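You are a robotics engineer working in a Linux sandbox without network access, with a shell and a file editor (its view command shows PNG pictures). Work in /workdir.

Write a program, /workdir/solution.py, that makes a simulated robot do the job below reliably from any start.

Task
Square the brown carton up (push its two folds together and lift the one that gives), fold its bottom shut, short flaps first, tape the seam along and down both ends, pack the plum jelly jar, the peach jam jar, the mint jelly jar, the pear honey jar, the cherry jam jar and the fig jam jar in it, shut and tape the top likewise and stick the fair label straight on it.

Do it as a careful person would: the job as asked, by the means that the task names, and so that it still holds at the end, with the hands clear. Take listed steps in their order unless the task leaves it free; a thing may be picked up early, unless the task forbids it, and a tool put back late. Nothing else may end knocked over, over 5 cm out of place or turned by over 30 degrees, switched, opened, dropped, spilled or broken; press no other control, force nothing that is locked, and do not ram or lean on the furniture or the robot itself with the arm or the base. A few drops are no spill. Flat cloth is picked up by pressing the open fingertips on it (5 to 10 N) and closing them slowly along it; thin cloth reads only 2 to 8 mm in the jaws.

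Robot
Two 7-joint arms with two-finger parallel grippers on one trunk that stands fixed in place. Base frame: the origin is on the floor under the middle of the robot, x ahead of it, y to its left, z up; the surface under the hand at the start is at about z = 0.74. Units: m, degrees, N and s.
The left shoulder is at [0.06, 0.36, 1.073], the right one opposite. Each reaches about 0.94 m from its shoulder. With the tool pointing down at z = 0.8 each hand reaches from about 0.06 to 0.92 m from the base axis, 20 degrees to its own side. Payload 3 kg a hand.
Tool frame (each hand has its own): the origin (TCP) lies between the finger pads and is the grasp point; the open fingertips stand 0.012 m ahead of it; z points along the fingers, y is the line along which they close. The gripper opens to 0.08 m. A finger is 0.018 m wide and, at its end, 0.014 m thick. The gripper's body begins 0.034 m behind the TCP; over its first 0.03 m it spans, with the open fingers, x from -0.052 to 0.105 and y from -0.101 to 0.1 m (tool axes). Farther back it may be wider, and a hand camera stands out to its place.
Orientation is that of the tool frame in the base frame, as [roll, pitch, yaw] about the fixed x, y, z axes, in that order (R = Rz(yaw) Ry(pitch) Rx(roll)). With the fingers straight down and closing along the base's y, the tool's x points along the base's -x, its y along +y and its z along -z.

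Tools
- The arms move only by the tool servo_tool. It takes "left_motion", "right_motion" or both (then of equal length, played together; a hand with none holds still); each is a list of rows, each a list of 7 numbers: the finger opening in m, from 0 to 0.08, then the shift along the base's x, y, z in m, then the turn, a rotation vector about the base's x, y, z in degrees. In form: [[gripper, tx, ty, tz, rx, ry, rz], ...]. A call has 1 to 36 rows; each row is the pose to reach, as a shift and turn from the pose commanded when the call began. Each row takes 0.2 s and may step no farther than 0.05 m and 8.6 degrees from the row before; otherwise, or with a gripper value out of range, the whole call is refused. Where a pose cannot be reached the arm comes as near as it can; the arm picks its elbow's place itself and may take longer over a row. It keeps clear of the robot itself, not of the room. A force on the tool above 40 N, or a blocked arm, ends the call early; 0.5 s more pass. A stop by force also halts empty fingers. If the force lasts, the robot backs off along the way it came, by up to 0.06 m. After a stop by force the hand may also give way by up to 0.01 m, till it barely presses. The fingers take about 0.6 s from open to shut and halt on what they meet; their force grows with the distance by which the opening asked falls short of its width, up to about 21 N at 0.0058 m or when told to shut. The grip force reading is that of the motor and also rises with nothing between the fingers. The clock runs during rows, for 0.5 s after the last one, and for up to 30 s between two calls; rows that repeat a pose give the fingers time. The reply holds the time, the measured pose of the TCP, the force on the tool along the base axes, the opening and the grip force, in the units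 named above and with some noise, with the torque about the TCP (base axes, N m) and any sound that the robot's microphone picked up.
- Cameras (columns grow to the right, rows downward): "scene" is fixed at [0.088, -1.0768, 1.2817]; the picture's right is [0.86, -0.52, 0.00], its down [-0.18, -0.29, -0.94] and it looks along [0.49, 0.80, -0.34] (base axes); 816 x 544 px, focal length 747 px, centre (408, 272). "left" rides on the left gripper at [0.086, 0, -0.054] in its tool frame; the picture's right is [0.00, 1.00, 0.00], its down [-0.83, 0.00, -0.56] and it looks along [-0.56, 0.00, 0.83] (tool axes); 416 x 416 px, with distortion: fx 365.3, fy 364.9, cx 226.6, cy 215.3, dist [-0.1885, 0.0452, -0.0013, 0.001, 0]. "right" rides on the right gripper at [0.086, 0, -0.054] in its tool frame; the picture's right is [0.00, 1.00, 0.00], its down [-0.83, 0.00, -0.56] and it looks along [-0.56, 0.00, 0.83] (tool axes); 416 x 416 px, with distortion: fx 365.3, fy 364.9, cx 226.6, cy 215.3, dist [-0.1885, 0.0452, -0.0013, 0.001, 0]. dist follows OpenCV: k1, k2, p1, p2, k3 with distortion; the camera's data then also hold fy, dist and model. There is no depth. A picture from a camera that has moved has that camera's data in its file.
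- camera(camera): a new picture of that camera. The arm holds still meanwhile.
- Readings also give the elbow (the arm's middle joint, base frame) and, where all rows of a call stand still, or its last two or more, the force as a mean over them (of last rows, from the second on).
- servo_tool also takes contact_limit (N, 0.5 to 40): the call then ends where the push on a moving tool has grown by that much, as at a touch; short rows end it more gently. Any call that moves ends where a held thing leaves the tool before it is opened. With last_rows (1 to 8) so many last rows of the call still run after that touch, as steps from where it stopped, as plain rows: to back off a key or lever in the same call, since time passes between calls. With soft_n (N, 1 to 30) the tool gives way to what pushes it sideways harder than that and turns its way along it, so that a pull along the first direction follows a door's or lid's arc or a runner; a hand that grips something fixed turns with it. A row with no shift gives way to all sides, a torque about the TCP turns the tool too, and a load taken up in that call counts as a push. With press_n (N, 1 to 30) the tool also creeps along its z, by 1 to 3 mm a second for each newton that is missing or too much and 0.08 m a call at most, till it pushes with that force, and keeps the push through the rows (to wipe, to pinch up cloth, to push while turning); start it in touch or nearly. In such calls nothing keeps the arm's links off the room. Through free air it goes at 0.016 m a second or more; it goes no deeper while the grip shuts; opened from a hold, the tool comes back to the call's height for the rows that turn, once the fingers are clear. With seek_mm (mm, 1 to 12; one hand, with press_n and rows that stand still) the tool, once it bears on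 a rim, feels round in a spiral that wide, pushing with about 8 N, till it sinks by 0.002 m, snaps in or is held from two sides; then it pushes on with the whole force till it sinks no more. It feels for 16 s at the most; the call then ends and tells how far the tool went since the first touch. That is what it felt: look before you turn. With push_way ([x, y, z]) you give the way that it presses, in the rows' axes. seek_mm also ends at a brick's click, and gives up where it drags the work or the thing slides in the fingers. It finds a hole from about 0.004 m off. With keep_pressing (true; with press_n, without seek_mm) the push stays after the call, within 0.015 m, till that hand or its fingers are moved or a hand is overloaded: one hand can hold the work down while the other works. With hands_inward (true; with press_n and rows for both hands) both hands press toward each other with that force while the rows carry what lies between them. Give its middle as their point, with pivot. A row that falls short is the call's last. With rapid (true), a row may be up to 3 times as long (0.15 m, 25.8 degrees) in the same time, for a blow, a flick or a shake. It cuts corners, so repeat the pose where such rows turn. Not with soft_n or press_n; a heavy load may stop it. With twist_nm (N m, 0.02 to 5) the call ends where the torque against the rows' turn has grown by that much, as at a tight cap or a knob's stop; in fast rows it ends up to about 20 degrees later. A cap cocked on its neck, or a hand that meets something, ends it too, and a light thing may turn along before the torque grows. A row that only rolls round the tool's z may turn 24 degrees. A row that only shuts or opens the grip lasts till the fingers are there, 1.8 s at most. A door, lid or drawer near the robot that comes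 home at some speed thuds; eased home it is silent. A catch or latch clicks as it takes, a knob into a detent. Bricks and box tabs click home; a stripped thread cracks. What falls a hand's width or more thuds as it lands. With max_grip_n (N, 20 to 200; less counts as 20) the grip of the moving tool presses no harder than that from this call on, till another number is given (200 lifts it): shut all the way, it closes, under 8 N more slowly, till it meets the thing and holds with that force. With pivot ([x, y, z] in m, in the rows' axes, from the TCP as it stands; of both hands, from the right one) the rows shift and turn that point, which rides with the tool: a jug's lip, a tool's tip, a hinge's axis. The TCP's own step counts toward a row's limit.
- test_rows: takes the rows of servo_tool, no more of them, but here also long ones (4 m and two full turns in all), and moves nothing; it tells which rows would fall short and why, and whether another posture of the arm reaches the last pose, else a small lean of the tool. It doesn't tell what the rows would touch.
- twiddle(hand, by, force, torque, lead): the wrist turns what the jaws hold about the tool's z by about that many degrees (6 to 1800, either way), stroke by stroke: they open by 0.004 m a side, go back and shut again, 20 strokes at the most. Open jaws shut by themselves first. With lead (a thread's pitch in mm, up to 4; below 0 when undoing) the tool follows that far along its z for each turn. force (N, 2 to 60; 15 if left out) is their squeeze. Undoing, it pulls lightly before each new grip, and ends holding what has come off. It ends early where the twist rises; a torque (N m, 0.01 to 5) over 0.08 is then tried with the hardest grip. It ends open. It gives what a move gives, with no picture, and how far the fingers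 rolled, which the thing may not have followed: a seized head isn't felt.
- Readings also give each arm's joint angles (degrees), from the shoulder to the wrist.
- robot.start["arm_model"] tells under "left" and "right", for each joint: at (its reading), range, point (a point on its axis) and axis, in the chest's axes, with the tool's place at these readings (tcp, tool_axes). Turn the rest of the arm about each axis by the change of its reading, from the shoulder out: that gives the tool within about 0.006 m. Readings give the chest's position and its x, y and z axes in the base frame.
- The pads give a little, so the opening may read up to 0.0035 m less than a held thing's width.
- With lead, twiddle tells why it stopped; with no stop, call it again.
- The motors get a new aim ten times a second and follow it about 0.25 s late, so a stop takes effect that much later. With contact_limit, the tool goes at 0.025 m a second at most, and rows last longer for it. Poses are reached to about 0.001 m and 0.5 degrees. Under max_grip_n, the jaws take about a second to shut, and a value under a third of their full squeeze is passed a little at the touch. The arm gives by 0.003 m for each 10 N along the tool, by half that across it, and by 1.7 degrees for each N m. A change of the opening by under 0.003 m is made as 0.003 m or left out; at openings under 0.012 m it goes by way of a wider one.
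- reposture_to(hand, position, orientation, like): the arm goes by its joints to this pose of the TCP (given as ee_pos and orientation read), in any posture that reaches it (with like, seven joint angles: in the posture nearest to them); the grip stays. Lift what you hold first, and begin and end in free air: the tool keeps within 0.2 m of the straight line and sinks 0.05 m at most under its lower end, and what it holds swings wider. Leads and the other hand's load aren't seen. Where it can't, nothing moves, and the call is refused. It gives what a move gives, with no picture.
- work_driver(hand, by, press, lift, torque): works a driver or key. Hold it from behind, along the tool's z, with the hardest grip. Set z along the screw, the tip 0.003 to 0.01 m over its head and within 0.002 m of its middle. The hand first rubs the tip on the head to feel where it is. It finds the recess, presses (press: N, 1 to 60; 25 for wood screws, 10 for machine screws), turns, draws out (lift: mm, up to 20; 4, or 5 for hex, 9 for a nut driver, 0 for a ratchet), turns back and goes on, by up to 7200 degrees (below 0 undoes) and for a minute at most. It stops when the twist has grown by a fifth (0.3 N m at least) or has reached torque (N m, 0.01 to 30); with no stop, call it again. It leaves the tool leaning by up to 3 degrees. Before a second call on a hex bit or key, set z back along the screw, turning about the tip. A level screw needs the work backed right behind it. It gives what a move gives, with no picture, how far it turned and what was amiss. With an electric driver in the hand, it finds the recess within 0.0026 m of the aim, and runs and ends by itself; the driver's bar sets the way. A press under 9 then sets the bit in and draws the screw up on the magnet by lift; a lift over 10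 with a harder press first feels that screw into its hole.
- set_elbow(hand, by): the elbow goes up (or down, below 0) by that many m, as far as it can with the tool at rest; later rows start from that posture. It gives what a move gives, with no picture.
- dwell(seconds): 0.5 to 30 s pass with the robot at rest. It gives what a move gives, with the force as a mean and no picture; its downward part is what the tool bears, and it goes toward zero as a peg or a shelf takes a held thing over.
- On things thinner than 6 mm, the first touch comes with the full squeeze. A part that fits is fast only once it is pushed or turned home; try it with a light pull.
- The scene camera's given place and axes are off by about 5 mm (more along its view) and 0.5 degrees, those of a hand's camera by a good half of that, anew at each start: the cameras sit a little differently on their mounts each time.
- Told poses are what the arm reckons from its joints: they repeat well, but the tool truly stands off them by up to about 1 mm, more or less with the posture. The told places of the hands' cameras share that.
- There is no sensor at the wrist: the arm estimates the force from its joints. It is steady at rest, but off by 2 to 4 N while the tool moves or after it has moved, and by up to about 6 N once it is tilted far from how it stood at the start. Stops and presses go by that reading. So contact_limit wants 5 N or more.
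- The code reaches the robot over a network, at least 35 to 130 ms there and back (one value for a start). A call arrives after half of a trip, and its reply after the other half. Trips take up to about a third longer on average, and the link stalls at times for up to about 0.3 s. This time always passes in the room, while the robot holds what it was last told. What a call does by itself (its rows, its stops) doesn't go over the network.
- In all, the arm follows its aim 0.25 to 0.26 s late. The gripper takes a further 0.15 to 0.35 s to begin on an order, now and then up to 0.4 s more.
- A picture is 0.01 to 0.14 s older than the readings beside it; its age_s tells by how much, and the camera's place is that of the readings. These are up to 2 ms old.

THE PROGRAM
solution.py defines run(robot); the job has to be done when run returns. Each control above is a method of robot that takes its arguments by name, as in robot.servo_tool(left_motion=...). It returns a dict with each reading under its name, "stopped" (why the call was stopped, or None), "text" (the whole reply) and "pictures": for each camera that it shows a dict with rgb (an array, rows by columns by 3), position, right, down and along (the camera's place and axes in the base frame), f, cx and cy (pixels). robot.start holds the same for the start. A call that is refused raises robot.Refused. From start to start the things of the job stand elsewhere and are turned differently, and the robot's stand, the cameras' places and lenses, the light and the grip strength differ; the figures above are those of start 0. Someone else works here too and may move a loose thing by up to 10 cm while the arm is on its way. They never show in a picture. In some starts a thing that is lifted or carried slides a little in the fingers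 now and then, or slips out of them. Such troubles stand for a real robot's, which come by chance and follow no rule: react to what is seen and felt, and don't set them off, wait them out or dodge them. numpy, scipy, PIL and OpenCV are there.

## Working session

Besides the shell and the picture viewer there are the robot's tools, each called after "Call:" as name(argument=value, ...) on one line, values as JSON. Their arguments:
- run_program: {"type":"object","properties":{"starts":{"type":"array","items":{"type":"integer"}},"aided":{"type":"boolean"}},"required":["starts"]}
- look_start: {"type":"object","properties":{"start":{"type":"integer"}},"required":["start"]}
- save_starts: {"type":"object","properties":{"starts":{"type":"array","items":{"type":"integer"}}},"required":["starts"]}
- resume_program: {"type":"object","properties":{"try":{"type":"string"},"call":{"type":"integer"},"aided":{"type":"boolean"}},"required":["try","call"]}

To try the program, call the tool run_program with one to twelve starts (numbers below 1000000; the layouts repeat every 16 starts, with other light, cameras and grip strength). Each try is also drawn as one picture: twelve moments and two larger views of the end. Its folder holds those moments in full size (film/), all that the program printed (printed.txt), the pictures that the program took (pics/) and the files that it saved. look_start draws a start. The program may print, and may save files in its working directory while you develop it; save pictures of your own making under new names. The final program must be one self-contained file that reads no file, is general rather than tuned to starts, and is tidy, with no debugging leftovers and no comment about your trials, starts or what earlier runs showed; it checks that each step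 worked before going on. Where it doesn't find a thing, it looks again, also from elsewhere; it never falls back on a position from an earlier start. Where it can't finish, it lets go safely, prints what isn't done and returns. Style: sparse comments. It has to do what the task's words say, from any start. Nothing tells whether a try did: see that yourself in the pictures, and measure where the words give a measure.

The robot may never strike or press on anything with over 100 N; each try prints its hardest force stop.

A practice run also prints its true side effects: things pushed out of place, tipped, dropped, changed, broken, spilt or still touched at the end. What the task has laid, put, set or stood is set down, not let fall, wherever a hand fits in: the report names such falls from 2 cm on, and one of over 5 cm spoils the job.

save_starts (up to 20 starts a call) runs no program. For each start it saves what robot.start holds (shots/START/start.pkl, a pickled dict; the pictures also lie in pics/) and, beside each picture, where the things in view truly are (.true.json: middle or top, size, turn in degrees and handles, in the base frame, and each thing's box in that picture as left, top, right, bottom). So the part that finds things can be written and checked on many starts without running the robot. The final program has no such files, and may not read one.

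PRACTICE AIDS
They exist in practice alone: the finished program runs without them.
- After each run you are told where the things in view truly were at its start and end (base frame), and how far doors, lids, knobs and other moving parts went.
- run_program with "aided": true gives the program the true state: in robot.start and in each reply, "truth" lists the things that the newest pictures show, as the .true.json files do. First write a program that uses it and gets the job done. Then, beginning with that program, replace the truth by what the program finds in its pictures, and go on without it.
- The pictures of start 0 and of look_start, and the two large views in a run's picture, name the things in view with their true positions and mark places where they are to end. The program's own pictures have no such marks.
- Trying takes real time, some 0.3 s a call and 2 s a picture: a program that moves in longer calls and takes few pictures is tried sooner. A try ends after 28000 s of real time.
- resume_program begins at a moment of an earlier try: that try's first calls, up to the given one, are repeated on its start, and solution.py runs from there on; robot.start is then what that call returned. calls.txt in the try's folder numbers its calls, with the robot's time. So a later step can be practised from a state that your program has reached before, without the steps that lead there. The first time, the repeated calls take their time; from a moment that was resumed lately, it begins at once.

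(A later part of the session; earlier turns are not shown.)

```bash
cd /workdir; cat dev/build.py; cat dev/mkexp.py; cat dev/T.py; cat /tmp/e2.py; ls runs | tail -30
```

```text
"""build.py final | build.py FIRST LAST [TRIES] [run folder to resume from]"""
import sys, glob, base64, pickle, os
src=''.join(open(f).read() for f in sorted(glob.glob('/workdir/src/[a-z]_*.py')))
if sys.argv[1]!='final':
    first,last=int(sys.argv[1]),int(sys.argv[2]); tries=int(sys.argv[3]) if len(sys.argv)>3 else 2; res=''
    if len(sys.argv)>4:
        raw=open(f'/workdir/runs/{sys.argv[4]}/state{first:02d}.pkl','rb').read(); res=base64.b64encode(raw).decode(); print('resume',sys.argv[4],'call',pickle.loads(raw)['calls'])
    src+=open('/workdir/dev/dbg.py').read()+f'FIRST, LAST, TRIES, RESUME = {first}, {last}, {tries}, {res!r}\n'
    if os.path.exists('/workdir/dev/hooks.py'): src+=open('/workdir/dev/hooks.py').read()
open('/workdir/solution.py','w').write(src); compile(src,'solution.py','exec'); print('built',len(src.split('\n')),'lines')
"""mkexp.py file : src + experiment run()"""
import sys,glob
src=''.join(open(f).read() for f in sorted(glob.glob('/workdir/src/[a-z]_*.py')))
open('/workdir/solution.py','w').write(src+'\n'+open(sys.argv[1]).read())
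import sys, json, glob, time
from PIL import Image
import numpy as np
np.set_printoptions(precision=4,suppress=True,linewidth=200)
for f in sorted(glob.glob('/workdir/src/[a-z]_*.py')): exec(compile(open(f).read(),f,'exec'))
def pic(path):
    c=json.load(open(path.replace('.png','.json'))); c['rgb']=np.array(Image.open(path).convert('RGB')); return c
def u8(rgb,k=140): return np.clip(rgb*k,0,255).astype(np.uint8)
def sheet(ims,cols,out='/workdir/v/a.png'):
    h=max(i.shape[0] for i in ims); w=max(i.shape[1] for i in ims)
    ims=[np.pad(i,((0,h-i.shape[0]),(0,w-i.shape[1]),(0,0))) for i in ims]; ims+=[ims[0]*0]*(-len(ims)%cols)
    Image.fromarray(np.vstack([np.hstack(ims[i:i+cols]) for i in range(0,len(ims),cols)])).save(out)
def overlay(v,solids,feature=warmth,k=2,reach=3):
    im=cv2.resize(u8(v.rgb),None,fx=k,fy=k,interpolation=cv2.INTER_CUBIC)
    r,uv,n=outline(v,solids)
    if len(uv):
        g=nearest_edges(v,uv,n,reach,feature)
        for p,gg in zip(uv,g): cv2.circle(im,tuple(np.round((p+0.5)*k-0.5).astype(int).tolist()),1,(255,0,255) if not np.isfinite(gg) else (0,255,255) if abs(gg)<0.8 else (255,255,0) if gg>0 else (0,0,255),-1)
    return im
import json
np.set_printoptions(precision=4,suppress=True,linewidth=200)
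def topple(j,h,lid,place,yaw):
    """lay the jar with its lid towards yaw"""
    j.take_jar(h,lid,turn(Y,-30)@DOWN,0.005)
    j.go(h,raised(j.aim[h],0.13))
    at=vec(0.6,j.aim[h][0][1]+0.0,TABLE+0.17); R=turn(Y,53)@DOWN
    mid=vec(0.64,0.44 if h=='left' else -0.68,TABLE+0.027)
    j.go(h,(at,R),(mid+0.13*Z,R),(mid+0.012*Z,R)); j.lower(h,(mid,R),8); j.go(h,(None,None,0.078),(),()); j.go(h,(mid+0.12*Z,)); j.held.clear()
    c=mid-0.022*X
    j.go(h,(c+0.12*Z,DOWN)); j.go(h,(c+0.005*Z,),step=0.02); print('w',j.shut(h)); j.go(h,(c+0.15*Z,))
    p=vec(*place,TABLE+0.032)
    for a in sweep(0,yaw,45) if yaw else [0]: j.go(h,(p+0.15*Z,turn(Z,a)@DOWN))
    j.go(h,(p+0.02*Z,)); j.lower(h,(p,j.aim[h][1]),8); j.go(h,(None,None,0.07),(),()); j.go(h,(p+0.15*Z,))
    for a in sweep(yaw,0,45) if yaw else [0]: j.go(h,(None,turn(Z,a)@DOWN))
def run(robot):
    j=Job(robot); lids=j.survey_jars(6); k=int(abs(lids[0][0])*1e4)%3; out=[]
    y0=robot.start['pictures']['left']['f']; rng=np.random.default_rng(int(y0*1000))
    for h,own in (('left',lids[:3]),('right',lids[3:])):
        own=sorted(own,key=lambda l:l[0]); lid=own[0]
        yaw=float(rng.uniform(-90,150)); print(h,lid,yaw)
        try: topple(j,h,lid,lid[:2]+(rng.uniform(-0.01,0.01),-SIDE[h]*0.0),yaw)
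        except Failed as e: print('failed',str(e)[:60]); j.let_go()
        def snap(tag):
            r=robot.camera(camera=h); p=r['pictures'][h]
            T=[{a:t[a] for a in('name','centre','yaw','tilt')} for t in r['truth'] if 'jar' in t['name']]
            out.append(dict(h=h,tag=tag,pic=p,T=T))
        for x, y, z in ((0.6, 0.3, 1.16), (0.6, 0.5, 1.16), (0.6, 0.12, 1.16), (0.7, 0.35, 1.1), (0.52, 0.4, 1.1)):
            j.go(h, (vec(x, SIDE[h] * y - 0.05, z), DOWN, 0.08)); snap('scan')
        c=vec(*lid[:2],TABLE+0.026)
        for yaw in (270,225,180,135,90,45):
            try: j.go(h,looking_at(c,yaw,0.27)); snap('ring')
            except Failed as e: print('ring',yaw)
        j.attempt(j.go,h,looking_at(c,135,0.27))
        j.go(h,(ASIDE[h],DOWN))
    import pickle; pickle.dump(out,open('ly.pkl','wb'))
065_start52
065_start53
065_start54
065_start55
065_start56
065_start57
065_start65
065_start67
066_start1
066_start5
066_start9
067_start56
068_start101
068_start80
068_start81
068_start82
068_start83
068_start84
068_start85
068_start86
068_start87
068_start88
068_start89
068_start97
069_start2
069_start4
069_start7
069_start9
070_start7
071_start7
```

```bash
cd /workdir; python dev/build.py final; cat src/a_geo.py src/b_see.py src/d_arms.py
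```

```text
built 1359 lines
"""Erects, packs, tapes and labels the carton."""
import math
from itertools import permutations, product

import cv2
import numpy as np
from scipy.optimize import least_squares
from scipy.spatial.transform import Rotation

X, Y, Z = np.eye(3)
HANDS = ("left", "right")
SIDE = {"left": 1, "right": -1}
TABLE = 0.74
BOARD = 0.0035
LONG, SHORT, HIGH, FLAP = 0.21, 0.145, 0.091, 0.074
HALF_L, HALF_N = LONG / 2 + BOARD, SHORT / 2 + BOARD
LID = TABLE + 0.065
LABEL_Z = TABLE + 0.075


class Failed(Exception):
    pass


def vec(*a):
    return np.array(a, float)


def unit(v):
    return np.asarray(v, float) / np.linalg.norm(v)


def sind(a):
    return math.sin(math.radians(a))


def cosd(a):
    return math.cos(math.radians(a))


def turn(axis, deg):
    return Rotation.from_rotvec(unit(axis) * math.radians(deg)).as_matrix()


def heading(deg):
    return vec(cosd(deg), sind(deg), 0)


def angle_between(A, B):
    return math.degrees(Rotation.from_matrix(A @ B.T).magnitude())


def apart(p, q):
    return math.hypot(p[0] - q[0], p[1] - q[1])


def same_place(p, q, distance, deg):
    """p and q begin with x, y and yaw."""
    return apart(p, q) < distance and abs(p[2] - q[2]) < deg


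def tool(z, x):
    """Tool axes with the fingers along z and the camera on the side of x."""
    z = unit(z)
    x = unit(x - z * (z @ x))
    return np.column_stack([x, np.cross(z, x), z])


DOWN = tool(-Z, -X)


# ---------------------------------------------------------------- seeing

TABLE_COLOUR = vec(0.84, 1.0, 0.80)


class View:
    """A picture, in colours relative to the table's, and its camera."""

    def __init__(self, picture, gain=None, mount=np.zeros(6)):
        rgb = np.asarray(picture["rgb"], np.float32)
        if gain is None:
            green = (rgb[..., 1] > 1.08 * rgb[..., 0]) & (rgb[..., 1] > rgb[..., 2])
            gain = TABLE_COLOUR / np.median(rgb[green] if green.any() else rgb[0], 0)
        self.gain, self.rgb = gain, rgb * np.float32(gain)
        self.focal = vec(picture["f"], picture.get("fy", picture["f"]))
        self.centre = vec(picture["cx"], picture["cy"])
        self.dist = picture.get("dist", np.zeros(5))
        axes = np.array([picture["right"], picture["down"], picture["along"]], float)
        self.told = np.array(picture["position"], float), Rotation.from_matrix(axes).as_matrix()
        small = self.rgb[::4, ::4]
        self.card = is_card(small).astype(int) - is_table(small)
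        self.remount(mount)

    def remount(self, mount):
        self.eye = self.told[0] + mount[:3] @ self.told[1]
        self.axes = Rotation.from_rotvec(mount[3:]).as_matrix() @ self.told[1]

    def project(self, points):
        q = (points - self.eye) @ self.axes.T
        xy = q[..., :2] / np.maximum(q[..., 2:], 0.01)
        x, y = xy[..., :1], xy[..., 1:]
        r2 = np.minimum(x * x + y * y, 1.5)
        k1, k2, p1, p2, k3 = self.dist
        skew = np.concatenate([2 * p1 * x * y + p2 * (r2 + 2 * x * x), p1 * (r2 + 2 * y * y) + 2 * p2 * x * y], -1)
        return (xy * (1 + r2 * (k1 + r2 * (k2 + r2 * k3))) + skew) * self.focal + self.centre

    def shows(self, uv, margin=0):
        return ((uv >= margin) & (uv <= vec(*self.rgb.shape[1::-1]) - 1 - margin)).all(-1)

    def sample(self, uv):
        return cv2.remap(self.rgb, uv.astype(np.float32), None, cv2.INTER_LINEAR)

    def along(self, start, end):
        return self.sample(self.project(np.linspace(start, end, 40)[None]))[0]

    def plan(self, corner, size, step):
        """The level plane through corner, from above: rows run along x, columns along y."""
        x, y = np.meshgrid(np.arange(0, size[0], step), np.arange(0, size[1], step), indexing="ij")
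        return self.sample(self.project(corner + np.stack([x, y, 0 * x], -1)))


def disc(radius):
    k = np.arange(-math.ceil(radius), math.ceil(radius) + 1)
    return (np.hypot(*np.meshgrid(k, k)) <= radius).astype(np.uint8)


def warmth(rgb):
    """Above zero on card, tape and the gun, below zero on the table."""
    return rgb[..., 0] - 1.03 * rgb[..., 1]


def is_table(rgb):
    r, g, b = np.moveaxis(rgb, -1, 0)
    return (r < 0.94 * g) & (r > 0.7 * g) & (b < 0.95 * g) & (g > 0.25)


def is_red(rgb):
    return (rgb[..., 0] > 0.6) & (rgb[..., 0] > 2.2 * rgb[..., 1]) & (rgb[..., 2] > 0.65 * rgb[..., 1])


def is_card(rgb):
    r, g, b = np.moveaxis(rgb, -1, 0)
    return (r > 1.12 * g) & (r < 1.5 * g) & (b < 0.82 * g) & (b > 0.45 * g)


def is_tape(rgb):
    r, g, b = np.moveaxis(rgb, -1, 0)
    return (b < 0.47 * r) & (r > 1.25 * g)


def whiteness(rgb):
    return rgb[..., 2] - 1.1


def paperness(rgb):
    """Above zero on paper in any light, below zero on card, tape and the table."""
    r, g, b = np.moveaxis(rgb, -1, 0)
    return np.minimum(b - 0.7 * r, 2 * (r - 0.92 * g))


def gingham(rgb):
    r, g, b = np.moveaxis(rgb, -1, 0)
    return (r > 0.8) & (r > 0.95 * g) & (np.abs(g - 1.06 * b) < 0.11 * r)


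def lid_centre(view, guess):
    step, half = 0.0004, 0.04
    corner = guess - vec(half, half, 0)
    mask = gingham(view.plan(corner, (2 * half, 2 * half), step)).astype(np.float32)
    inner, outer = disc(0.023 / step), disc(0.026 / step)
    pad = (len(outer) - len(inner)) // 2
    score = cv2.matchTemplate(mask, (2.0 * np.pad(inner, pad) - outer).astype(np.float32), cv2.TM_CCORR)
    if score.max() < 0.6 * inner.sum():
        return None
    at = np.argwhere(score >= 0.99 * score.max()).mean(0) + len(outer) // 2
    centre = corner + step * vec(*at, 0)
    rim = centre + 0.027 * np.array([X, -X, Y, -Y])
    return centre if view.shows(view.project(rim)).all() else None


def find_lids(view):
    """Middles of the chequered lids of all upright jars in the view."""
    step, corner = 0.002, vec(0.5, -0.84, LID)
    blurred = cv2.GaussianBlur(view.plan(corner, (0.56, 1.48), step), (0, 0), 2)
    pink = gingham(blurred) & (blurred[..., 0] > 1.22 * blurred[..., 1]) & (blurred[..., 1] > 0.6)
    cores = cv2.erode(pink.astype(np.uint8), disc(7), borderValue=0)
    middles = cv2.connectedComponentsWithStats(cores)[3][1:]
    lids = [lid_centre(view, corner + step * vec(row, column, 0)) for column, row in middles]
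    return [lid for lid in lids if lid is not None]


# ---------------------------------------------------------------- moving
# A pose is (position, axes, opening); an item that is None or left out stays as it is.


def raised(pose, by):
    return (pose[0] + by * Z, *pose[1:])


def sweep(start, end, by=7.0):
    return np.linspace(start, end, math.ceil(abs(end - start) / by) + 1)[1:]


def lean(out, deg):
    """Fingers down, with the wrist leaning to the side where the camera is."""
    return tool(-Z * cosd(deg) - out * sind(deg), out)


def touch(point, R, normal, opening, side=None):
    """Pose whose fingertips, or only the one on the given side, lie against a face at the point."""
    y = 0.0 if side is None else np.sign(R[:, 1] @ side) * (opening / 2 + 0.007)
    wide = opening / 2 + 0.014 if side is None else 0.007
    stand_off = 0.009 * abs(R[:, 0] @ normal) + wide * abs(R[:, 1] @ normal)
    return point + stand_off * normal - R @ vec(0, y, 0.012), R, opening


def looking_at(point, yaw, distance):
    """Fingers down, with the camera looking at the point from the direction yaw."""
    R = tool(-Z, heading(yaw))
    return point + R @ (distance * vec(0.562, 0, -0.827) - vec(0.086, 0, -0.054)), R


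class Arms:
    def __init__(self, robot):
        self.robot, self.state, self.heard = robot, robot.start, ""
        self.aim = {h: self.pose(h) for h in HANDS}
        self.grip = {h: float(np.clip(self.opening(h), 0, 0.08)) for h in HANDS}
        self.gain = dict.fromkeys(HANDS)
        self.mount = {h: np.zeros(6) for h in HANDS}

    def pose(self, h):
        axes = Rotation.from_euler("xyz", self.state[h + "_orientation"], degrees=True).as_matrix()
        return np.array(self.state[h + "_ee_pos"], float), axes

    def force(self, h):
        return np.array(self.state[h + "_ft_force"], float)

    def opening(self, h):
        return self.state[h + "_opening"]

    def trace(self, ways, step, deg):
        """Small steps through the poses, in time with each other for both hands."""
        paths = {h: [(*self.aim[h], self.grip[h])] for h in ways}
        for k in range(max(map(len, ways.values()))):
            legs = {}
            for h, way in ways.items():
                start, asked = paths[h][-1], (*way[min(k, len(way) - 1)], None, None, None)
                legs[h] = start, [old if new is None else new for old, new in zip(start, asked)]
            count = math.ceil(max(max(np.linalg.norm(b[0] - a[0]) / step, angle_between(b[1], a[1]) / deg, 1)
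                                  for a, b in legs.values()))
            for h, (a, b) in legs.items():
                spin = Rotation.from_matrix(b[1] @ a[1].T).as_rotvec()
                paths[h] += [(a[0] + (b[0] - a[0]) * t, Rotation.from_rotvec(spin * t).as_matrix() @ a[1], b[2])
                             for t in np.linspace(0, 1, count + 1)[1:]]
        return {h: path[1:] for h, path in paths.items()}

    def rows(self, paths):
        return {h + "_motion": [[float(g), *map(float, p - self.aim[h][0]),
                                 *map(float, Rotation.from_matrix(R @ self.aim[h][1].T).as_rotvec(degrees=True))]
                                for p, R, g in path] for h, path in paths.items()}

    def move(self, ways, step=0.045, deg=8.0, **options):
        paths, self.heard = self.trace(ways, step, deg), ""
        for first in range(0, max(map(len, paths.values())), 36):
            part = {h: path[first:first + 36] for h, path in paths.items()}
            self.state = self.robot.servo_tool(**self.rows(part), **options)
            lines = self.state["text"].split("\n")
            self.heard += "".join(line for line in lines if "heard" in line)
            trouble = self.state["stopped"] or next((line for line in lines if "out of reach" in line), None)
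            for h, path in part.items():
                self.aim[h], self.grip[h] = self.pose(h) if trouble else path[-1][:2], path[-1][2]
            if trouble:
                raise Failed(trouble)

    def lower(self, h, pose, limit):
        """Goes slowly to the pose, or until the load is set down; returns how far above the pose it ends."""
        try:
            self.go(h, pose, step=0.004, contact_limit=limit)
        except Failed as stop:
            if "as much as was asked" not in str(stop):
                raise
        return self.aim[h][0][2] - pose[0][2]

    def go(self, h, *way, **options):
        self.move({h: way}, **options)

    def both(self, way, **options):
        self.move({h: way(h) for h in HANDS}, **options)

    def shut(self, h):
        self.go(h, (None, None, 0.0))
        return self.opening(h)

    def wait(self, seconds):
        self.state = self.robot.dwell(seconds=seconds)

    def reposture(self, h, pose, like):
        angles = Rotation.from_matrix(pose[1]).as_euler("xyz", degrees=True)
        self.state = self.robot.reposture_to(hand=h, position=pose[0].tolist(), orientation=angles.tolist(),
                                             like=[float(q) for q in like])
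        self.aim[h] = self.pose(h)
        if np.linalg.norm(self.aim[h][0] - pose[0]) > 0.02:
            raise Failed("the arm didn't reach its new posture")

    def look(self, h):
        view = View(self.robot.camera(camera=h)["pictures"][h], self.gain[h], self.mount[h])
        self.gain[h] = view.gain
        return view
```

```bash
cd /workdir; cat src/c_fit.py src/e_poses.py
```

```text
def block(corner, a, b, c):
    return corner + np.array(list(product((0, 1), repeat=3))) @ np.array([a, b, c])


def drum(foot, radius, height):
    ring = radius * np.array([heading(a) for a in range(0, 360, 12)])
    return foot + np.vstack([ring, ring + height * Z])


def outline(view, solids):
    """Points on the silhouette of convex solids, as weights of their corners, with pixel and outward normal."""
    corners = np.vstack(solids)
    pixels = view.project(corners).astype(np.float32)
    mask = np.zeros(view.rgb.shape[:2], np.uint8)
    rims, normals, first = [], [], 0
    for solid in solids:
        hull = first + cv2.convexHull(pixels[first:first + len(solid)], returnPoints=False).ravel()
        first += len(solid)
        ring = []
        for i, j in zip(hull, np.roll(hull, -1)):
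            count = max(1, round(np.linalg.norm(corners[i] - corners[j]) / 0.005))
            weights = np.zeros((count + 1, len(corners)))
            weights[:, j] = np.linspace(0, 1, count + 1)
            weights[:, i] += 1 - weights[:, j]
            uv = view.project(weights @ corners)
            ring.append(uv)
            along = np.diff(uv, axis=0)
            rims.append((weights[1:] + weights[:-1]) / 2)
            normals.append(along[:, ::-1] * (1, -1) / (np.linalg.norm(along, axis=1)[:, None] + 1e-9))
        cv2.fillPoly(mask, [np.round(np.clip(np.vstack(ring), -2000, 2000) * 16).astype(np.int32)], 1, shift=4)
    rims, normals = np.vstack(rims), np.vstack(normals)
    uv = view.project(rims @ corners)
    free = view.shows(uv, 6)
    for out in (2, 5):
        free &= cv2.remap(mask, (uv + out * normals).astype(np.float32)[None], None, cv2.INTER_NEAREST)[0] == 0
    return rims[free], uv[free], normals[free]


def nearest_edges(view, uv, normals, reach, feature):
    """Pixels along each normal to the nearest place where the feature drops below zero; NaN where it doesn't."""
    offsets = np.arange(-reach - 4, reach + 4.1, 0.5)
    at = uv[:, None] + offsets[:, None] * normals[:, None]
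    value = np.where(view.shows(at), feature(view.sample(at)), np.nan)
    drop = value[:, :-4] - value[:, 4:]
    peak = (drop[:, 6:-6] >= drop[:, 5:-7]) & (drop[:, 6:-6] > drop[:, 7:-5]) & (drop[:, 6:-6] > 0.04)
    peak &= (value[:, 3:-13] > 0.02) & (value[:, 13:-3] < -0.03)
    rows = np.arange(len(uv))
    best = np.where(peak, np.abs(offsets[8:-8]) - 12 * np.minimum(drop[:, 6:-6], 0.3), np.inf).argmin(1)
    a, b, c = (drop[rows, best + k] for k in (5, 6, 7))
    return np.where(peak[rows, best], offsets[8:-8][best] + 0.25 * (a - c) / (a - 2 * b + c - 1e-9), np.nan)


def fit_outline(views, shape, guess, spread, feature=warmth):
    """Moves the numbers of a shape until its silhouette lies on the edges in the views.

    Returns them with the share of the silhouette that found an edge, and their uncertainty."""
    guess, spread = np.array(guess, float), np.array(spread, float)
    now = guess.copy()
    for reach in (28, 20, 14, 9, 6, 4, 3, 3):
        solids = shape(now)
        nudged = [np.vstack(shape(now + 0.01 * step)) for step in np.diag(spread)]
        slopes, gaps = [np.zeros((0, len(now)))], [[]]
        for view in views:
            rims, uv, normals = outline(view, solids)
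            if len(uv):
                gaps.append(nearest_edges(view, uv, normals, reach, feature))
                slopes.append(np.array([((view.project(rims @ c) - uv) * normals).sum(1) / 0.01 for c in nudged]).T)
        gaps, slopes = np.concatenate(gaps), np.vstack(slopes)
        found = np.isfinite(gaps)
        gap, slope, move = gaps[found], slopes[found], np.zeros(len(now))
        for scale in (reach, reach / 2, reach / 4, reach / 4):
            weight = 0.3 / (1 + ((gap - slope @ move) / scale) ** 2) ** 2
            normal = slope.T * weight @ slope + np.eye(len(now))
            move = np.linalg.solve(normal, slope.T * weight @ gap + (guess - now) / spread)
        now += move * spread
    share = (np.abs(gap - slope @ move) < 1.5).sum() / max(len(gaps), 30)
    return now, share, np.sqrt(np.diag(np.linalg.inv(normal))) * spread


def tube(centre, l, n, h, corner, upper, lower):
    """Walls and flaps of the carton; flap angles in the order +l, -l, +n, -n, with 0 in line with the wall."""
    e = l * cosd(corner) + n * sind(corner)
    across = l * sind(corner) - n * cosd(corner)
    solids = []
    for k, (middle, out, along, half) in enumerate((
            (l * LONG / 2, across, e * SHORT, HIGH / 2 - 0.004), (-l * LONG / 2, -across, e * SHORT, HIGH / 2 - 0.004),
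            (e * SHORT / 2, n, l * LONG, HIGH / 2), (-e * SHORT / 2, -n, l * LONG, HIGH / 2))):
        solids.append(block(centre + middle - along / 2 - h * half, along, out * BOARD, 2 * half * h))
        width = along - 0.007 * unit(along)
        for way, angle in ((h, upper[k]), (-h, lower[k])):
            face = out * cosd(angle) + way * sind(angle)
            hinge = centre + middle + out * BOARD / 2 + way * half
            reach = FLAP * (way * cosd(angle) - out * sind(angle))
            solids.append(block(hinge - width / 2 - face * BOARD / 2, width, face * BOARD, reach))
    return solids


def lying_shape(p):
    """p: middle of the wall on the table, yaw of the way from the left fold to the right one, corner angle."""
    l = heading(p[2])
    centre = vec(p[0], p[1], TABLE + BOARD) + SHORT / 2 * (l * cosd(p[3]) + Z * sind(p[3]))
    return tube(centre, l, Z, np.cross(l, Z), p[3], np.zeros(4), np.zeros(4))


def standing_shape(p, upright=False):
    """p: middle, yaw along the seam, corner angle, angles of the four upper flaps."""
    centre = vec(p[0], p[1], rim_height(upright) - HIGH / 2)
    flaps = np.where(p[4:] > 80, 90, p[4:])
    return tube(centre, heading(p[2]), heading(p[2] + 90), Z, p[3], flaps, np.full(4, 90 * upright))


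def rim_height(upright):
    return TABLE + HIGH + (BOARD / 2 if upright else FLAP)


def gun_shape(p):
    """p: the place on the handle 85 mm from its end, yaw towards the head, radius of the roll."""
    o, x, y = vec(p[0], p[1], TABLE), heading(p[2]), heading(p[2] + 90)
    return [block(o - 0.084 * x - 0.011 * y + 0.017 * Z, 0.131 * x, 0.022 * y, 0.024 * Z),
            drum(o + 0.107 * x + 0.027 * y + 0.004 * Z, p[3], 0.048)]


def label_shape(p, z=LABEL_Z):
    u, v = heading(p[2]), heading(p[2] + 90)
    return [block(vec(p[0], p[1], z) - 0.05 * u - 0.038 * v, 0.1 * u, 0.076 * v, 0.0002 * Z)]


def held_label_shape(p, hand):
    """p: its end's place along and across the fingers, its turn between them, its droop."""
    R = hand[1] @ turn(Y, p[2])
    bend = hand[0] + hand[1] @ vec(p[1], 0, p[0]) + R @ vec(-0.038, 0, 0.025)
    return [block(bend, 0.076 * R[:, 0], R @ way, 0.0002 * R[:, 1]) for way in (-0.025 * Z, 0.075 * turn(X, p[3]) @ Z)]


def feeder_shape(p):
    u, v = heading(p[2]), heading(p[2] + 90)
    return [block(vec(p[0], p[1], TABLE) - 0.05 * u - 0.06 * v, 0.142 * u, 0.12 * v, 0.075 * Z)]


def room(point, solids):
    """Level distance from the point to the nearest solid."""
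    hulls = [cv2.convexHull(solid[:, :2].astype(np.float32)) for solid in solids]
    return min([-cv2.pointPolygonTest(hull, (point[0], point[1]), True) for hull in hulls], default=1.0)


def patches(views, z, test, close=0, trim=0):
    """Connected patches on the level z above the table top that pass the colour test in any view, as points."""
    step, corner = 0.002, vec(0.53, -0.8, z)
    mask = np.any([test(view.plan(corner, (0.55, 1.4), step)) for view in views], 0).astype(np.uint8)
    mask = cv2.morphologyEx(mask, cv2.MORPH_CLOSE, disc(close / step))
    mask = cv2.morphologyEx(mask, cv2.MORPH_OPEN, disc(trim / step))
    count, names = cv2.connectedComponents(mask)
    return [corner[:2] + step * np.argwhere(names == name) for name in range(1, count)]


def bounds(points):
    """Middle, long side, short side and yaw of the long side of the smallest rectangle round the points."""
    middle, (a, b), yaw = cv2.minAreaRect(points.astype(np.float32))
    return vec(*middle), max(a, b), min(a, b), yaw if a > b else yaw + 90


def nearest_turn(yaw, to, period):
    return to + (yaw - to + period / 2) % period - period / 2


def best_fit(views, shape, guesses, spread, least, feature=warmth):
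    """The first guess is the expected one; another has to fit clearly better."""
    fits = [fit_outline(views, shape, guess, spread, feature) for guess in guesses]
    numbers, share, _ = max(fits, key=lambda fit: fit[1] + 0.06 * (fit is fits[0]), default=(None, 0, None))
    return numbers if share >= least else None


def find_gun(view):
    hubs = [p.mean(0) for p in patches([view], TABLE + 0.055, is_red, 0.004, 0.024)]
    bars = [bounds(p) for p in patches([view], TABLE + 0.04, is_red, 0.004, 0.007)]
    guesses = []
    for hub, (middle, long, short, _) in product(hubs, bars):
        if long > 0.08 and short < 0.05 and 0.09 < apart(hub, middle) < 0.16:
            yaw = math.degrees(math.atan2(*(hub - middle)[::-1])) - 12
            guesses.append([*(hub - 0.11 * heading(yaw + 14)[:2]), yaw, 0.054])
    return best_fit([view], gun_shape, guesses, (0.02, 0.02, 8, 0.003), 0.5)


def find_label(view, z=LABEL_Z):
    guesses = []
    for patch in patches([view], z, lambda rgb: whiteness(rgb) > 0, 0.012, 0.012):
        middle, long, short, yaw = bounds(patch)
        if abs(long - 0.1) < 0.02 and abs(short - 0.076) < 0.015:
            ends = vec(*middle, z) + np.outer((0.038, -0.038), heading(yaw))
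            bars = view.sample(view.project(ends[:, None] + np.outer(np.linspace(-0.03, 0.03, 20), heading(yaw + 90))))
            guesses.append([*middle, nearest_turn(yaw + 180 * warmth(bars).mean(1).argmax(), 0, 360)])
    return best_fit([view], lambda p: label_shape(p, z), guesses, (0.01, 0.01, 5), 0.6, whiteness)


def find_flat_carton(views):
    guesses = []
    for patch in patches(views, TABLE + 0.008, is_card, 0.01, 0.03):
        middle, long, short, yaw = bounds(patch)
        if long > 0.28 and short > 0.18:
            yaw = nearest_turn(yaw, -90, 180)
            guesses.append([*(middle - SHORT / 2 * heading(yaw)[:2]), yaw, 2])
    return best_fit(views, lying_shape, guesses, (0.02, 0.02, 8, 0.3), 0.5)


def jam_colour(view, lid):
    """Mean of the most colourful places on the side of the jar that faces the camera."""
    facing = math.degrees(math.atan2(*(view.eye - lid)[1::-1]))
    side = np.array([[lid + 0.026 * heading(facing + a) - down * Z for a in range(-50, 51, 10)]
                     for down in np.linspace(0.022, 0.058, 10)])
    rgb = view.sample(view.project(side)).reshape(-1, 3)
    tint = rgb / rgb.sum(1, keepdims=True).clip(0.01)
    return tint[np.argsort(np.ptp(tint, axis=1))[-35:]].mean(0)


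def overlap(views, solids):
    """How much more card than table the solids cover in the views."""
    total = 0
    for view in views:
        mask = np.zeros(view.card.shape, np.uint8)
        for solid in solids:
            cv2.fillConvexPoly(mask, cv2.convexHull(np.clip(view.project(solid) / 4, -999, 999).astype(np.int32)), 1)
        total += view.card[mask > 0].sum()
    return total


def find_carton(views, shape, guesses, spread):
    found = best_fit(views, shape, guesses, spread, 0.55)
    if found is None:
        shifts = np.arange(-0.12, 0.13, 0.03)
        places = [guess + np.r_[dx, dy, yaw, np.zeros(len(guess) - 3)]
                  for guess, dx, dy, yaw in product(guesses[:3], shifts, shifts, range(-45, 46, 15))]
        places.sort(key=lambda p: -overlap(views, shape(p)))
        found = best_fit(views, shape, places[:5], spread, 0.45)
    return found


def camera_mount(sightings, lids):
    """Offset of a hand camera that brings its sightings (view, lid number, pixel) of the same lids together."""
    spread = vec(0.003, 0.003, 0.003, 0.006, 0.006, 0.006)

    def misfit(p):
        places = np.array(lids) + np.pad(p[6:].reshape(-1, 2), ((0, 0), (0, 1))) * 0.01
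        for view, _, _ in sightings:
            view.remount(p[:6] * spread)
        return np.concatenate([(view.project(places[k]) - uv) / 0.6 for view, k, uv in sightings] + [p[:6]])

    fit = least_squares(misfit, np.zeros(6 + 2 * len(lids)), loss="soft_l1", f_scale=2)
    return fit.x[:6] * spread, np.abs(fit.fun[:-6]).max() * 0.6


# ---------------------------------------------------------------- poses on the carton

ROLLER = 0.012
GUN_GRIP = vec(0.033, 0, -0.004)
GUN_ROLLER = vec(0.208, -0.034, 0)
# The gun is gripped at the tilt at which its handle rests against the hand, so that it cannot sag.
GUN_TILT = 16
LABEL_N = 0.034


def pinch(hinge, along, out, bend, opening=None):
    """Pose that holds a long flap by its faces; it runs from the hinge along, and faces out."""
    z = -(along * cosd(bend) + out * sind(bend))
    y = out * cosd(bend) - along * sind(bend)
    return hinge - 0.055 * z, np.column_stack([np.cross(y, z), y, z]), opening


def nip(tips, ahead, pitch, opening=None):
    """Pose with one finger above the other, pointing ahead and down to the given point."""
    z, y = ahead * cosd(pitch) - Z * sind(pitch), Z * cosd(pitch) + ahead * sind(pitch)
    return tips - 0.012 * z, np.column_stack([np.cross(y, z), y, z]), opening


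def gun_hold(gun):
    yaw = turn(Z, gun[2])
    return vec(*gun[:2], TABLE + 0.024) + GUN_GRIP[0] * yaw[:, 0], yaw @ turn(Y, 0.5 - GUN_TILT) @ DOWN


class Sleeve:
    """The carton lying on a long wall: x runs through it, away from the robot, and y to the left fold."""

    def __init__(self, p):
        self.origin, self.axes, self.corner = vec(p[0], p[1], TABLE), turn(Z, p[2] + 90), p[3]

    def at(self, x, y, z):
        return self.origin + self.axes @ vec(x, y, z)

    def edge(self, point, R, opening):
        """Pose with the camera-side edge of the fingertips at the point."""
        return point - self.axes @ R @ vec(0.009, 0, 0.012), self.axes @ R, opening

    def on_flat(self, h, press):
        y, z = (0.06, 0.0086) if h == "left" else (-0.2, 0.0121)
        return touch(self.at(0, y, z - press), lean(SIDE[h] * self.axes[:, 1], 0), Z, 0.08)

    def fold(self, h, y, z, tilt):
        inward = -SIDE[h] * Y
        return self.edge(self.at(0, y, z), tool(inward * sind(tilt) - Z * cosd(tilt), inward), 0.04)

    def left_fold(self, gap, tilt=6):
        return self.fold("left", LONG / 2 + gap, 0.0006 + 0.018 * sind(tilt), tilt)

    def right_fold(self, gap, corner=1):
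        return self.fold("right", -LONG / 2 - SHORT * cosd(corner) - gap, BOARD + SHORT * sind(corner), 12)

    def right_wall(self, corner, gap=0.0):
        up, out = vec(-cosd(corner), sind(corner)), vec(-sind(corner), -cosd(corner))
        below = -up if corner > 78 else vec(sind(12), -cosd(12))
        y, z = vec(-LONG / 2 - gap, BOARD) + SHORT * up + BOARD * out + 0.015 * below
        return self.fold("right", y, z, 12)

    def lower_flap(self, back, above):
        tip = self.at(-HIGH / 2 - FLAP + 0.007 - back, -0.03, BOARD + above)
        return self.edge(tip, turn(Y, -58) @ DOWN, 0.07)

    def upper_flap(self):
        hinge = self.at(-HIGH / 2, -SHORT * cosd(self.corner), 1.5 * BOARD + SHORT * sind(self.corner))
        return pinch(hinge, -self.axes[:, 0], Z, 8, 0.06)


class Box:
    """The standing carton: l runs along its seam, away from the robot, n to the left, z up from its rim.

    A flap's angle is 0 when it stands straight up and 90 when it is shut."""

    def __init__(self, p, upright):
        self.origin, self.yaw = vec(p[0], p[1], rim_height(upright)), p[2]
        self.l, self.n = heading(p[2]), heading(p[2] + 90)

    def at(self, l, n, z):
        return self.origin + l * self.l + n * self.n + z * Z

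    def flap(self, out, angle, r, off):
        """A point r from the hinge and off the middle of the board, and the flap's outward normal."""
        half, drop = (HALF_N, 0) if abs(out @ self.n) > 0.5 else (HALF_L, 0.004)
        normal = out * cosd(angle) + Z * sind(angle)
        hinge = self.at(0, 0, -drop) + (half - BOARD / 2) * out
        return hinge + r * (Z * cosd(angle) - out * sind(angle)) + off * normal, normal

    def lid(self, l, n):
        """Middle of the lid of a packed jar; towards the ends it stands on the short flaps."""
        return vec(*self.at(l, n, 0)[:2], LID + BOARD + (0.004 if l else 0))

    def pinch(self, opening=None):
        return pinch(self.at(0, HALF_N - BOARD / 2, 0), Z, self.n, 2, opening)

    def push_short(self, h, angle, gap=0.0):
        out = -SIDE[h] * self.l
        r = np.interp(angle, (0, 50, 90, 130), (0.052, 0.042, 0.028, 0.026))
        R = turn(np.cross(Z, out), np.interp(angle, (0, 60), (-10, 8))) @ lean(SIDE[h] * self.n, 10)
        point, normal = self.flap(out, angle, r, BOARD / 2 + gap)
        return touch(point, R, normal, 0.08, -out)

    def pull_short(self, h, angle, gap=0.0):
        """The outer finger takes a spread short flap by its edge, then by its face, near the hand's own side."""
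        out, aside = -SIDE[h] * self.l, SIDE[h] * self.n
        R, opening = lean(aside, 15), 0.08
        if h == "right":
            R, opening = turn(self.n, np.interp(angle, (-60, 20), (-6, 0))) @ R, 0.045
        if angle < 0:
            edge = self.flap(out, angle, FLAP, BOARD / 2)[0]
            return touch(edge + 0.013 * R[:, 2] + gap * out + 0.048 * aside, R, out, opening, out)
        point, normal = self.flap(out, angle, 0.061, BOARD / 2 + gap)
        return touch(point + 0.048 * aside, R, normal, opening, out)

    def push_long(self, h, angle, gap=0.0):
        out, tilt = SIDE[h] * self.n, max(24, 18 + 0.15 * angle)
        R = lean(out, tilt)
        if angle < -tilt:
            edge = self.flap(out, angle, FLAP, BOARD / 2)[0]
            return touch(edge + 0.024 * R[:, 2] + gap * R[:, 0], R, R[:, 0], 0.06)
        point, normal = self.flap(out, angle, 0.05, BOARD / 2 + gap)
        return touch(point, R, normal, 0.06)

    def spread_long(self, h, angle, gap=0.0):
        out = SIDE[h] * self.n
        point, normal = self.flap(out, angle, 0.054, -BOARD / 2 - gap - 0.004 * (angle > -5))
        return touch(point, lean(out, 10), -normal, 0.06)

    def spread_short(self, h, angle, gap=0.0):
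        out = -SIDE[h] * self.l
        R, opening = lean(SIDE[h] * self.n, 12), 0.06
        if h == "right":
            R, opening = turn(self.n, np.interp(angle, (-45, 0), (-12, -3))) @ R, 0.036
        point, normal = self.flap(out, angle, 0.05, -BOARD / 2 - gap)
        return touch(point, R, -normal, opening, -out)

    def clamp(self, angle, press=0.0):
        """One fingertip on each long flap near the robot's end; the jaws close along the flaps' arcs."""
        point = self.flap(self.n, angle, 0.056, BOARD / 2)[0] - self.origin
        opening = np.clip(2 * point @ self.n, 0.03, 0.08)
        return touch(self.at(-0.072, 0, point[2] - press), lean(-self.l, 12), Z, opening)

    def steady(self, above, tilt=38):
        return touch(self.at(0.03, 0.056, BOARD / 2 + above), lean(self.n, tilt), Z, 0.07)

    def pin_label(self, above):
        return touch(self.at(0.038, LABEL_N, BOARD / 2 + above), lean(self.l, 18), Z, 0.03)

    def roller(self, l, z, swing):
        """Pose of the hand that holds the gun's roller there; at swing 0 the gun hangs straight down."""
        x, across = self.l * sind(swing) - Z * cosd(swing), -self.n
        gun = np.column_stack([x, np.cross(across, x), across])
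        return self.at(l, 0, z) + gun @ (GUN_GRIP - GUN_ROLLER), gun @ turn(Y, -GUN_TILT) @ DOWN

    def squeeze(self, h, roll, height, gap):
        """The fingertips on a long wall, rolled about the axis across the carton."""
        out, tilt = SIDE[h] * self.n, 9 * cosd(roll)
        R = turn(self.n, roll) @ tool(-out * cosd(tilt) - Z * sind(tilt), -Z)
        return touch(vec(*self.origin[:2], TABLE + height) + (HALF_N + gap) * out, R, out, 0.08)
```

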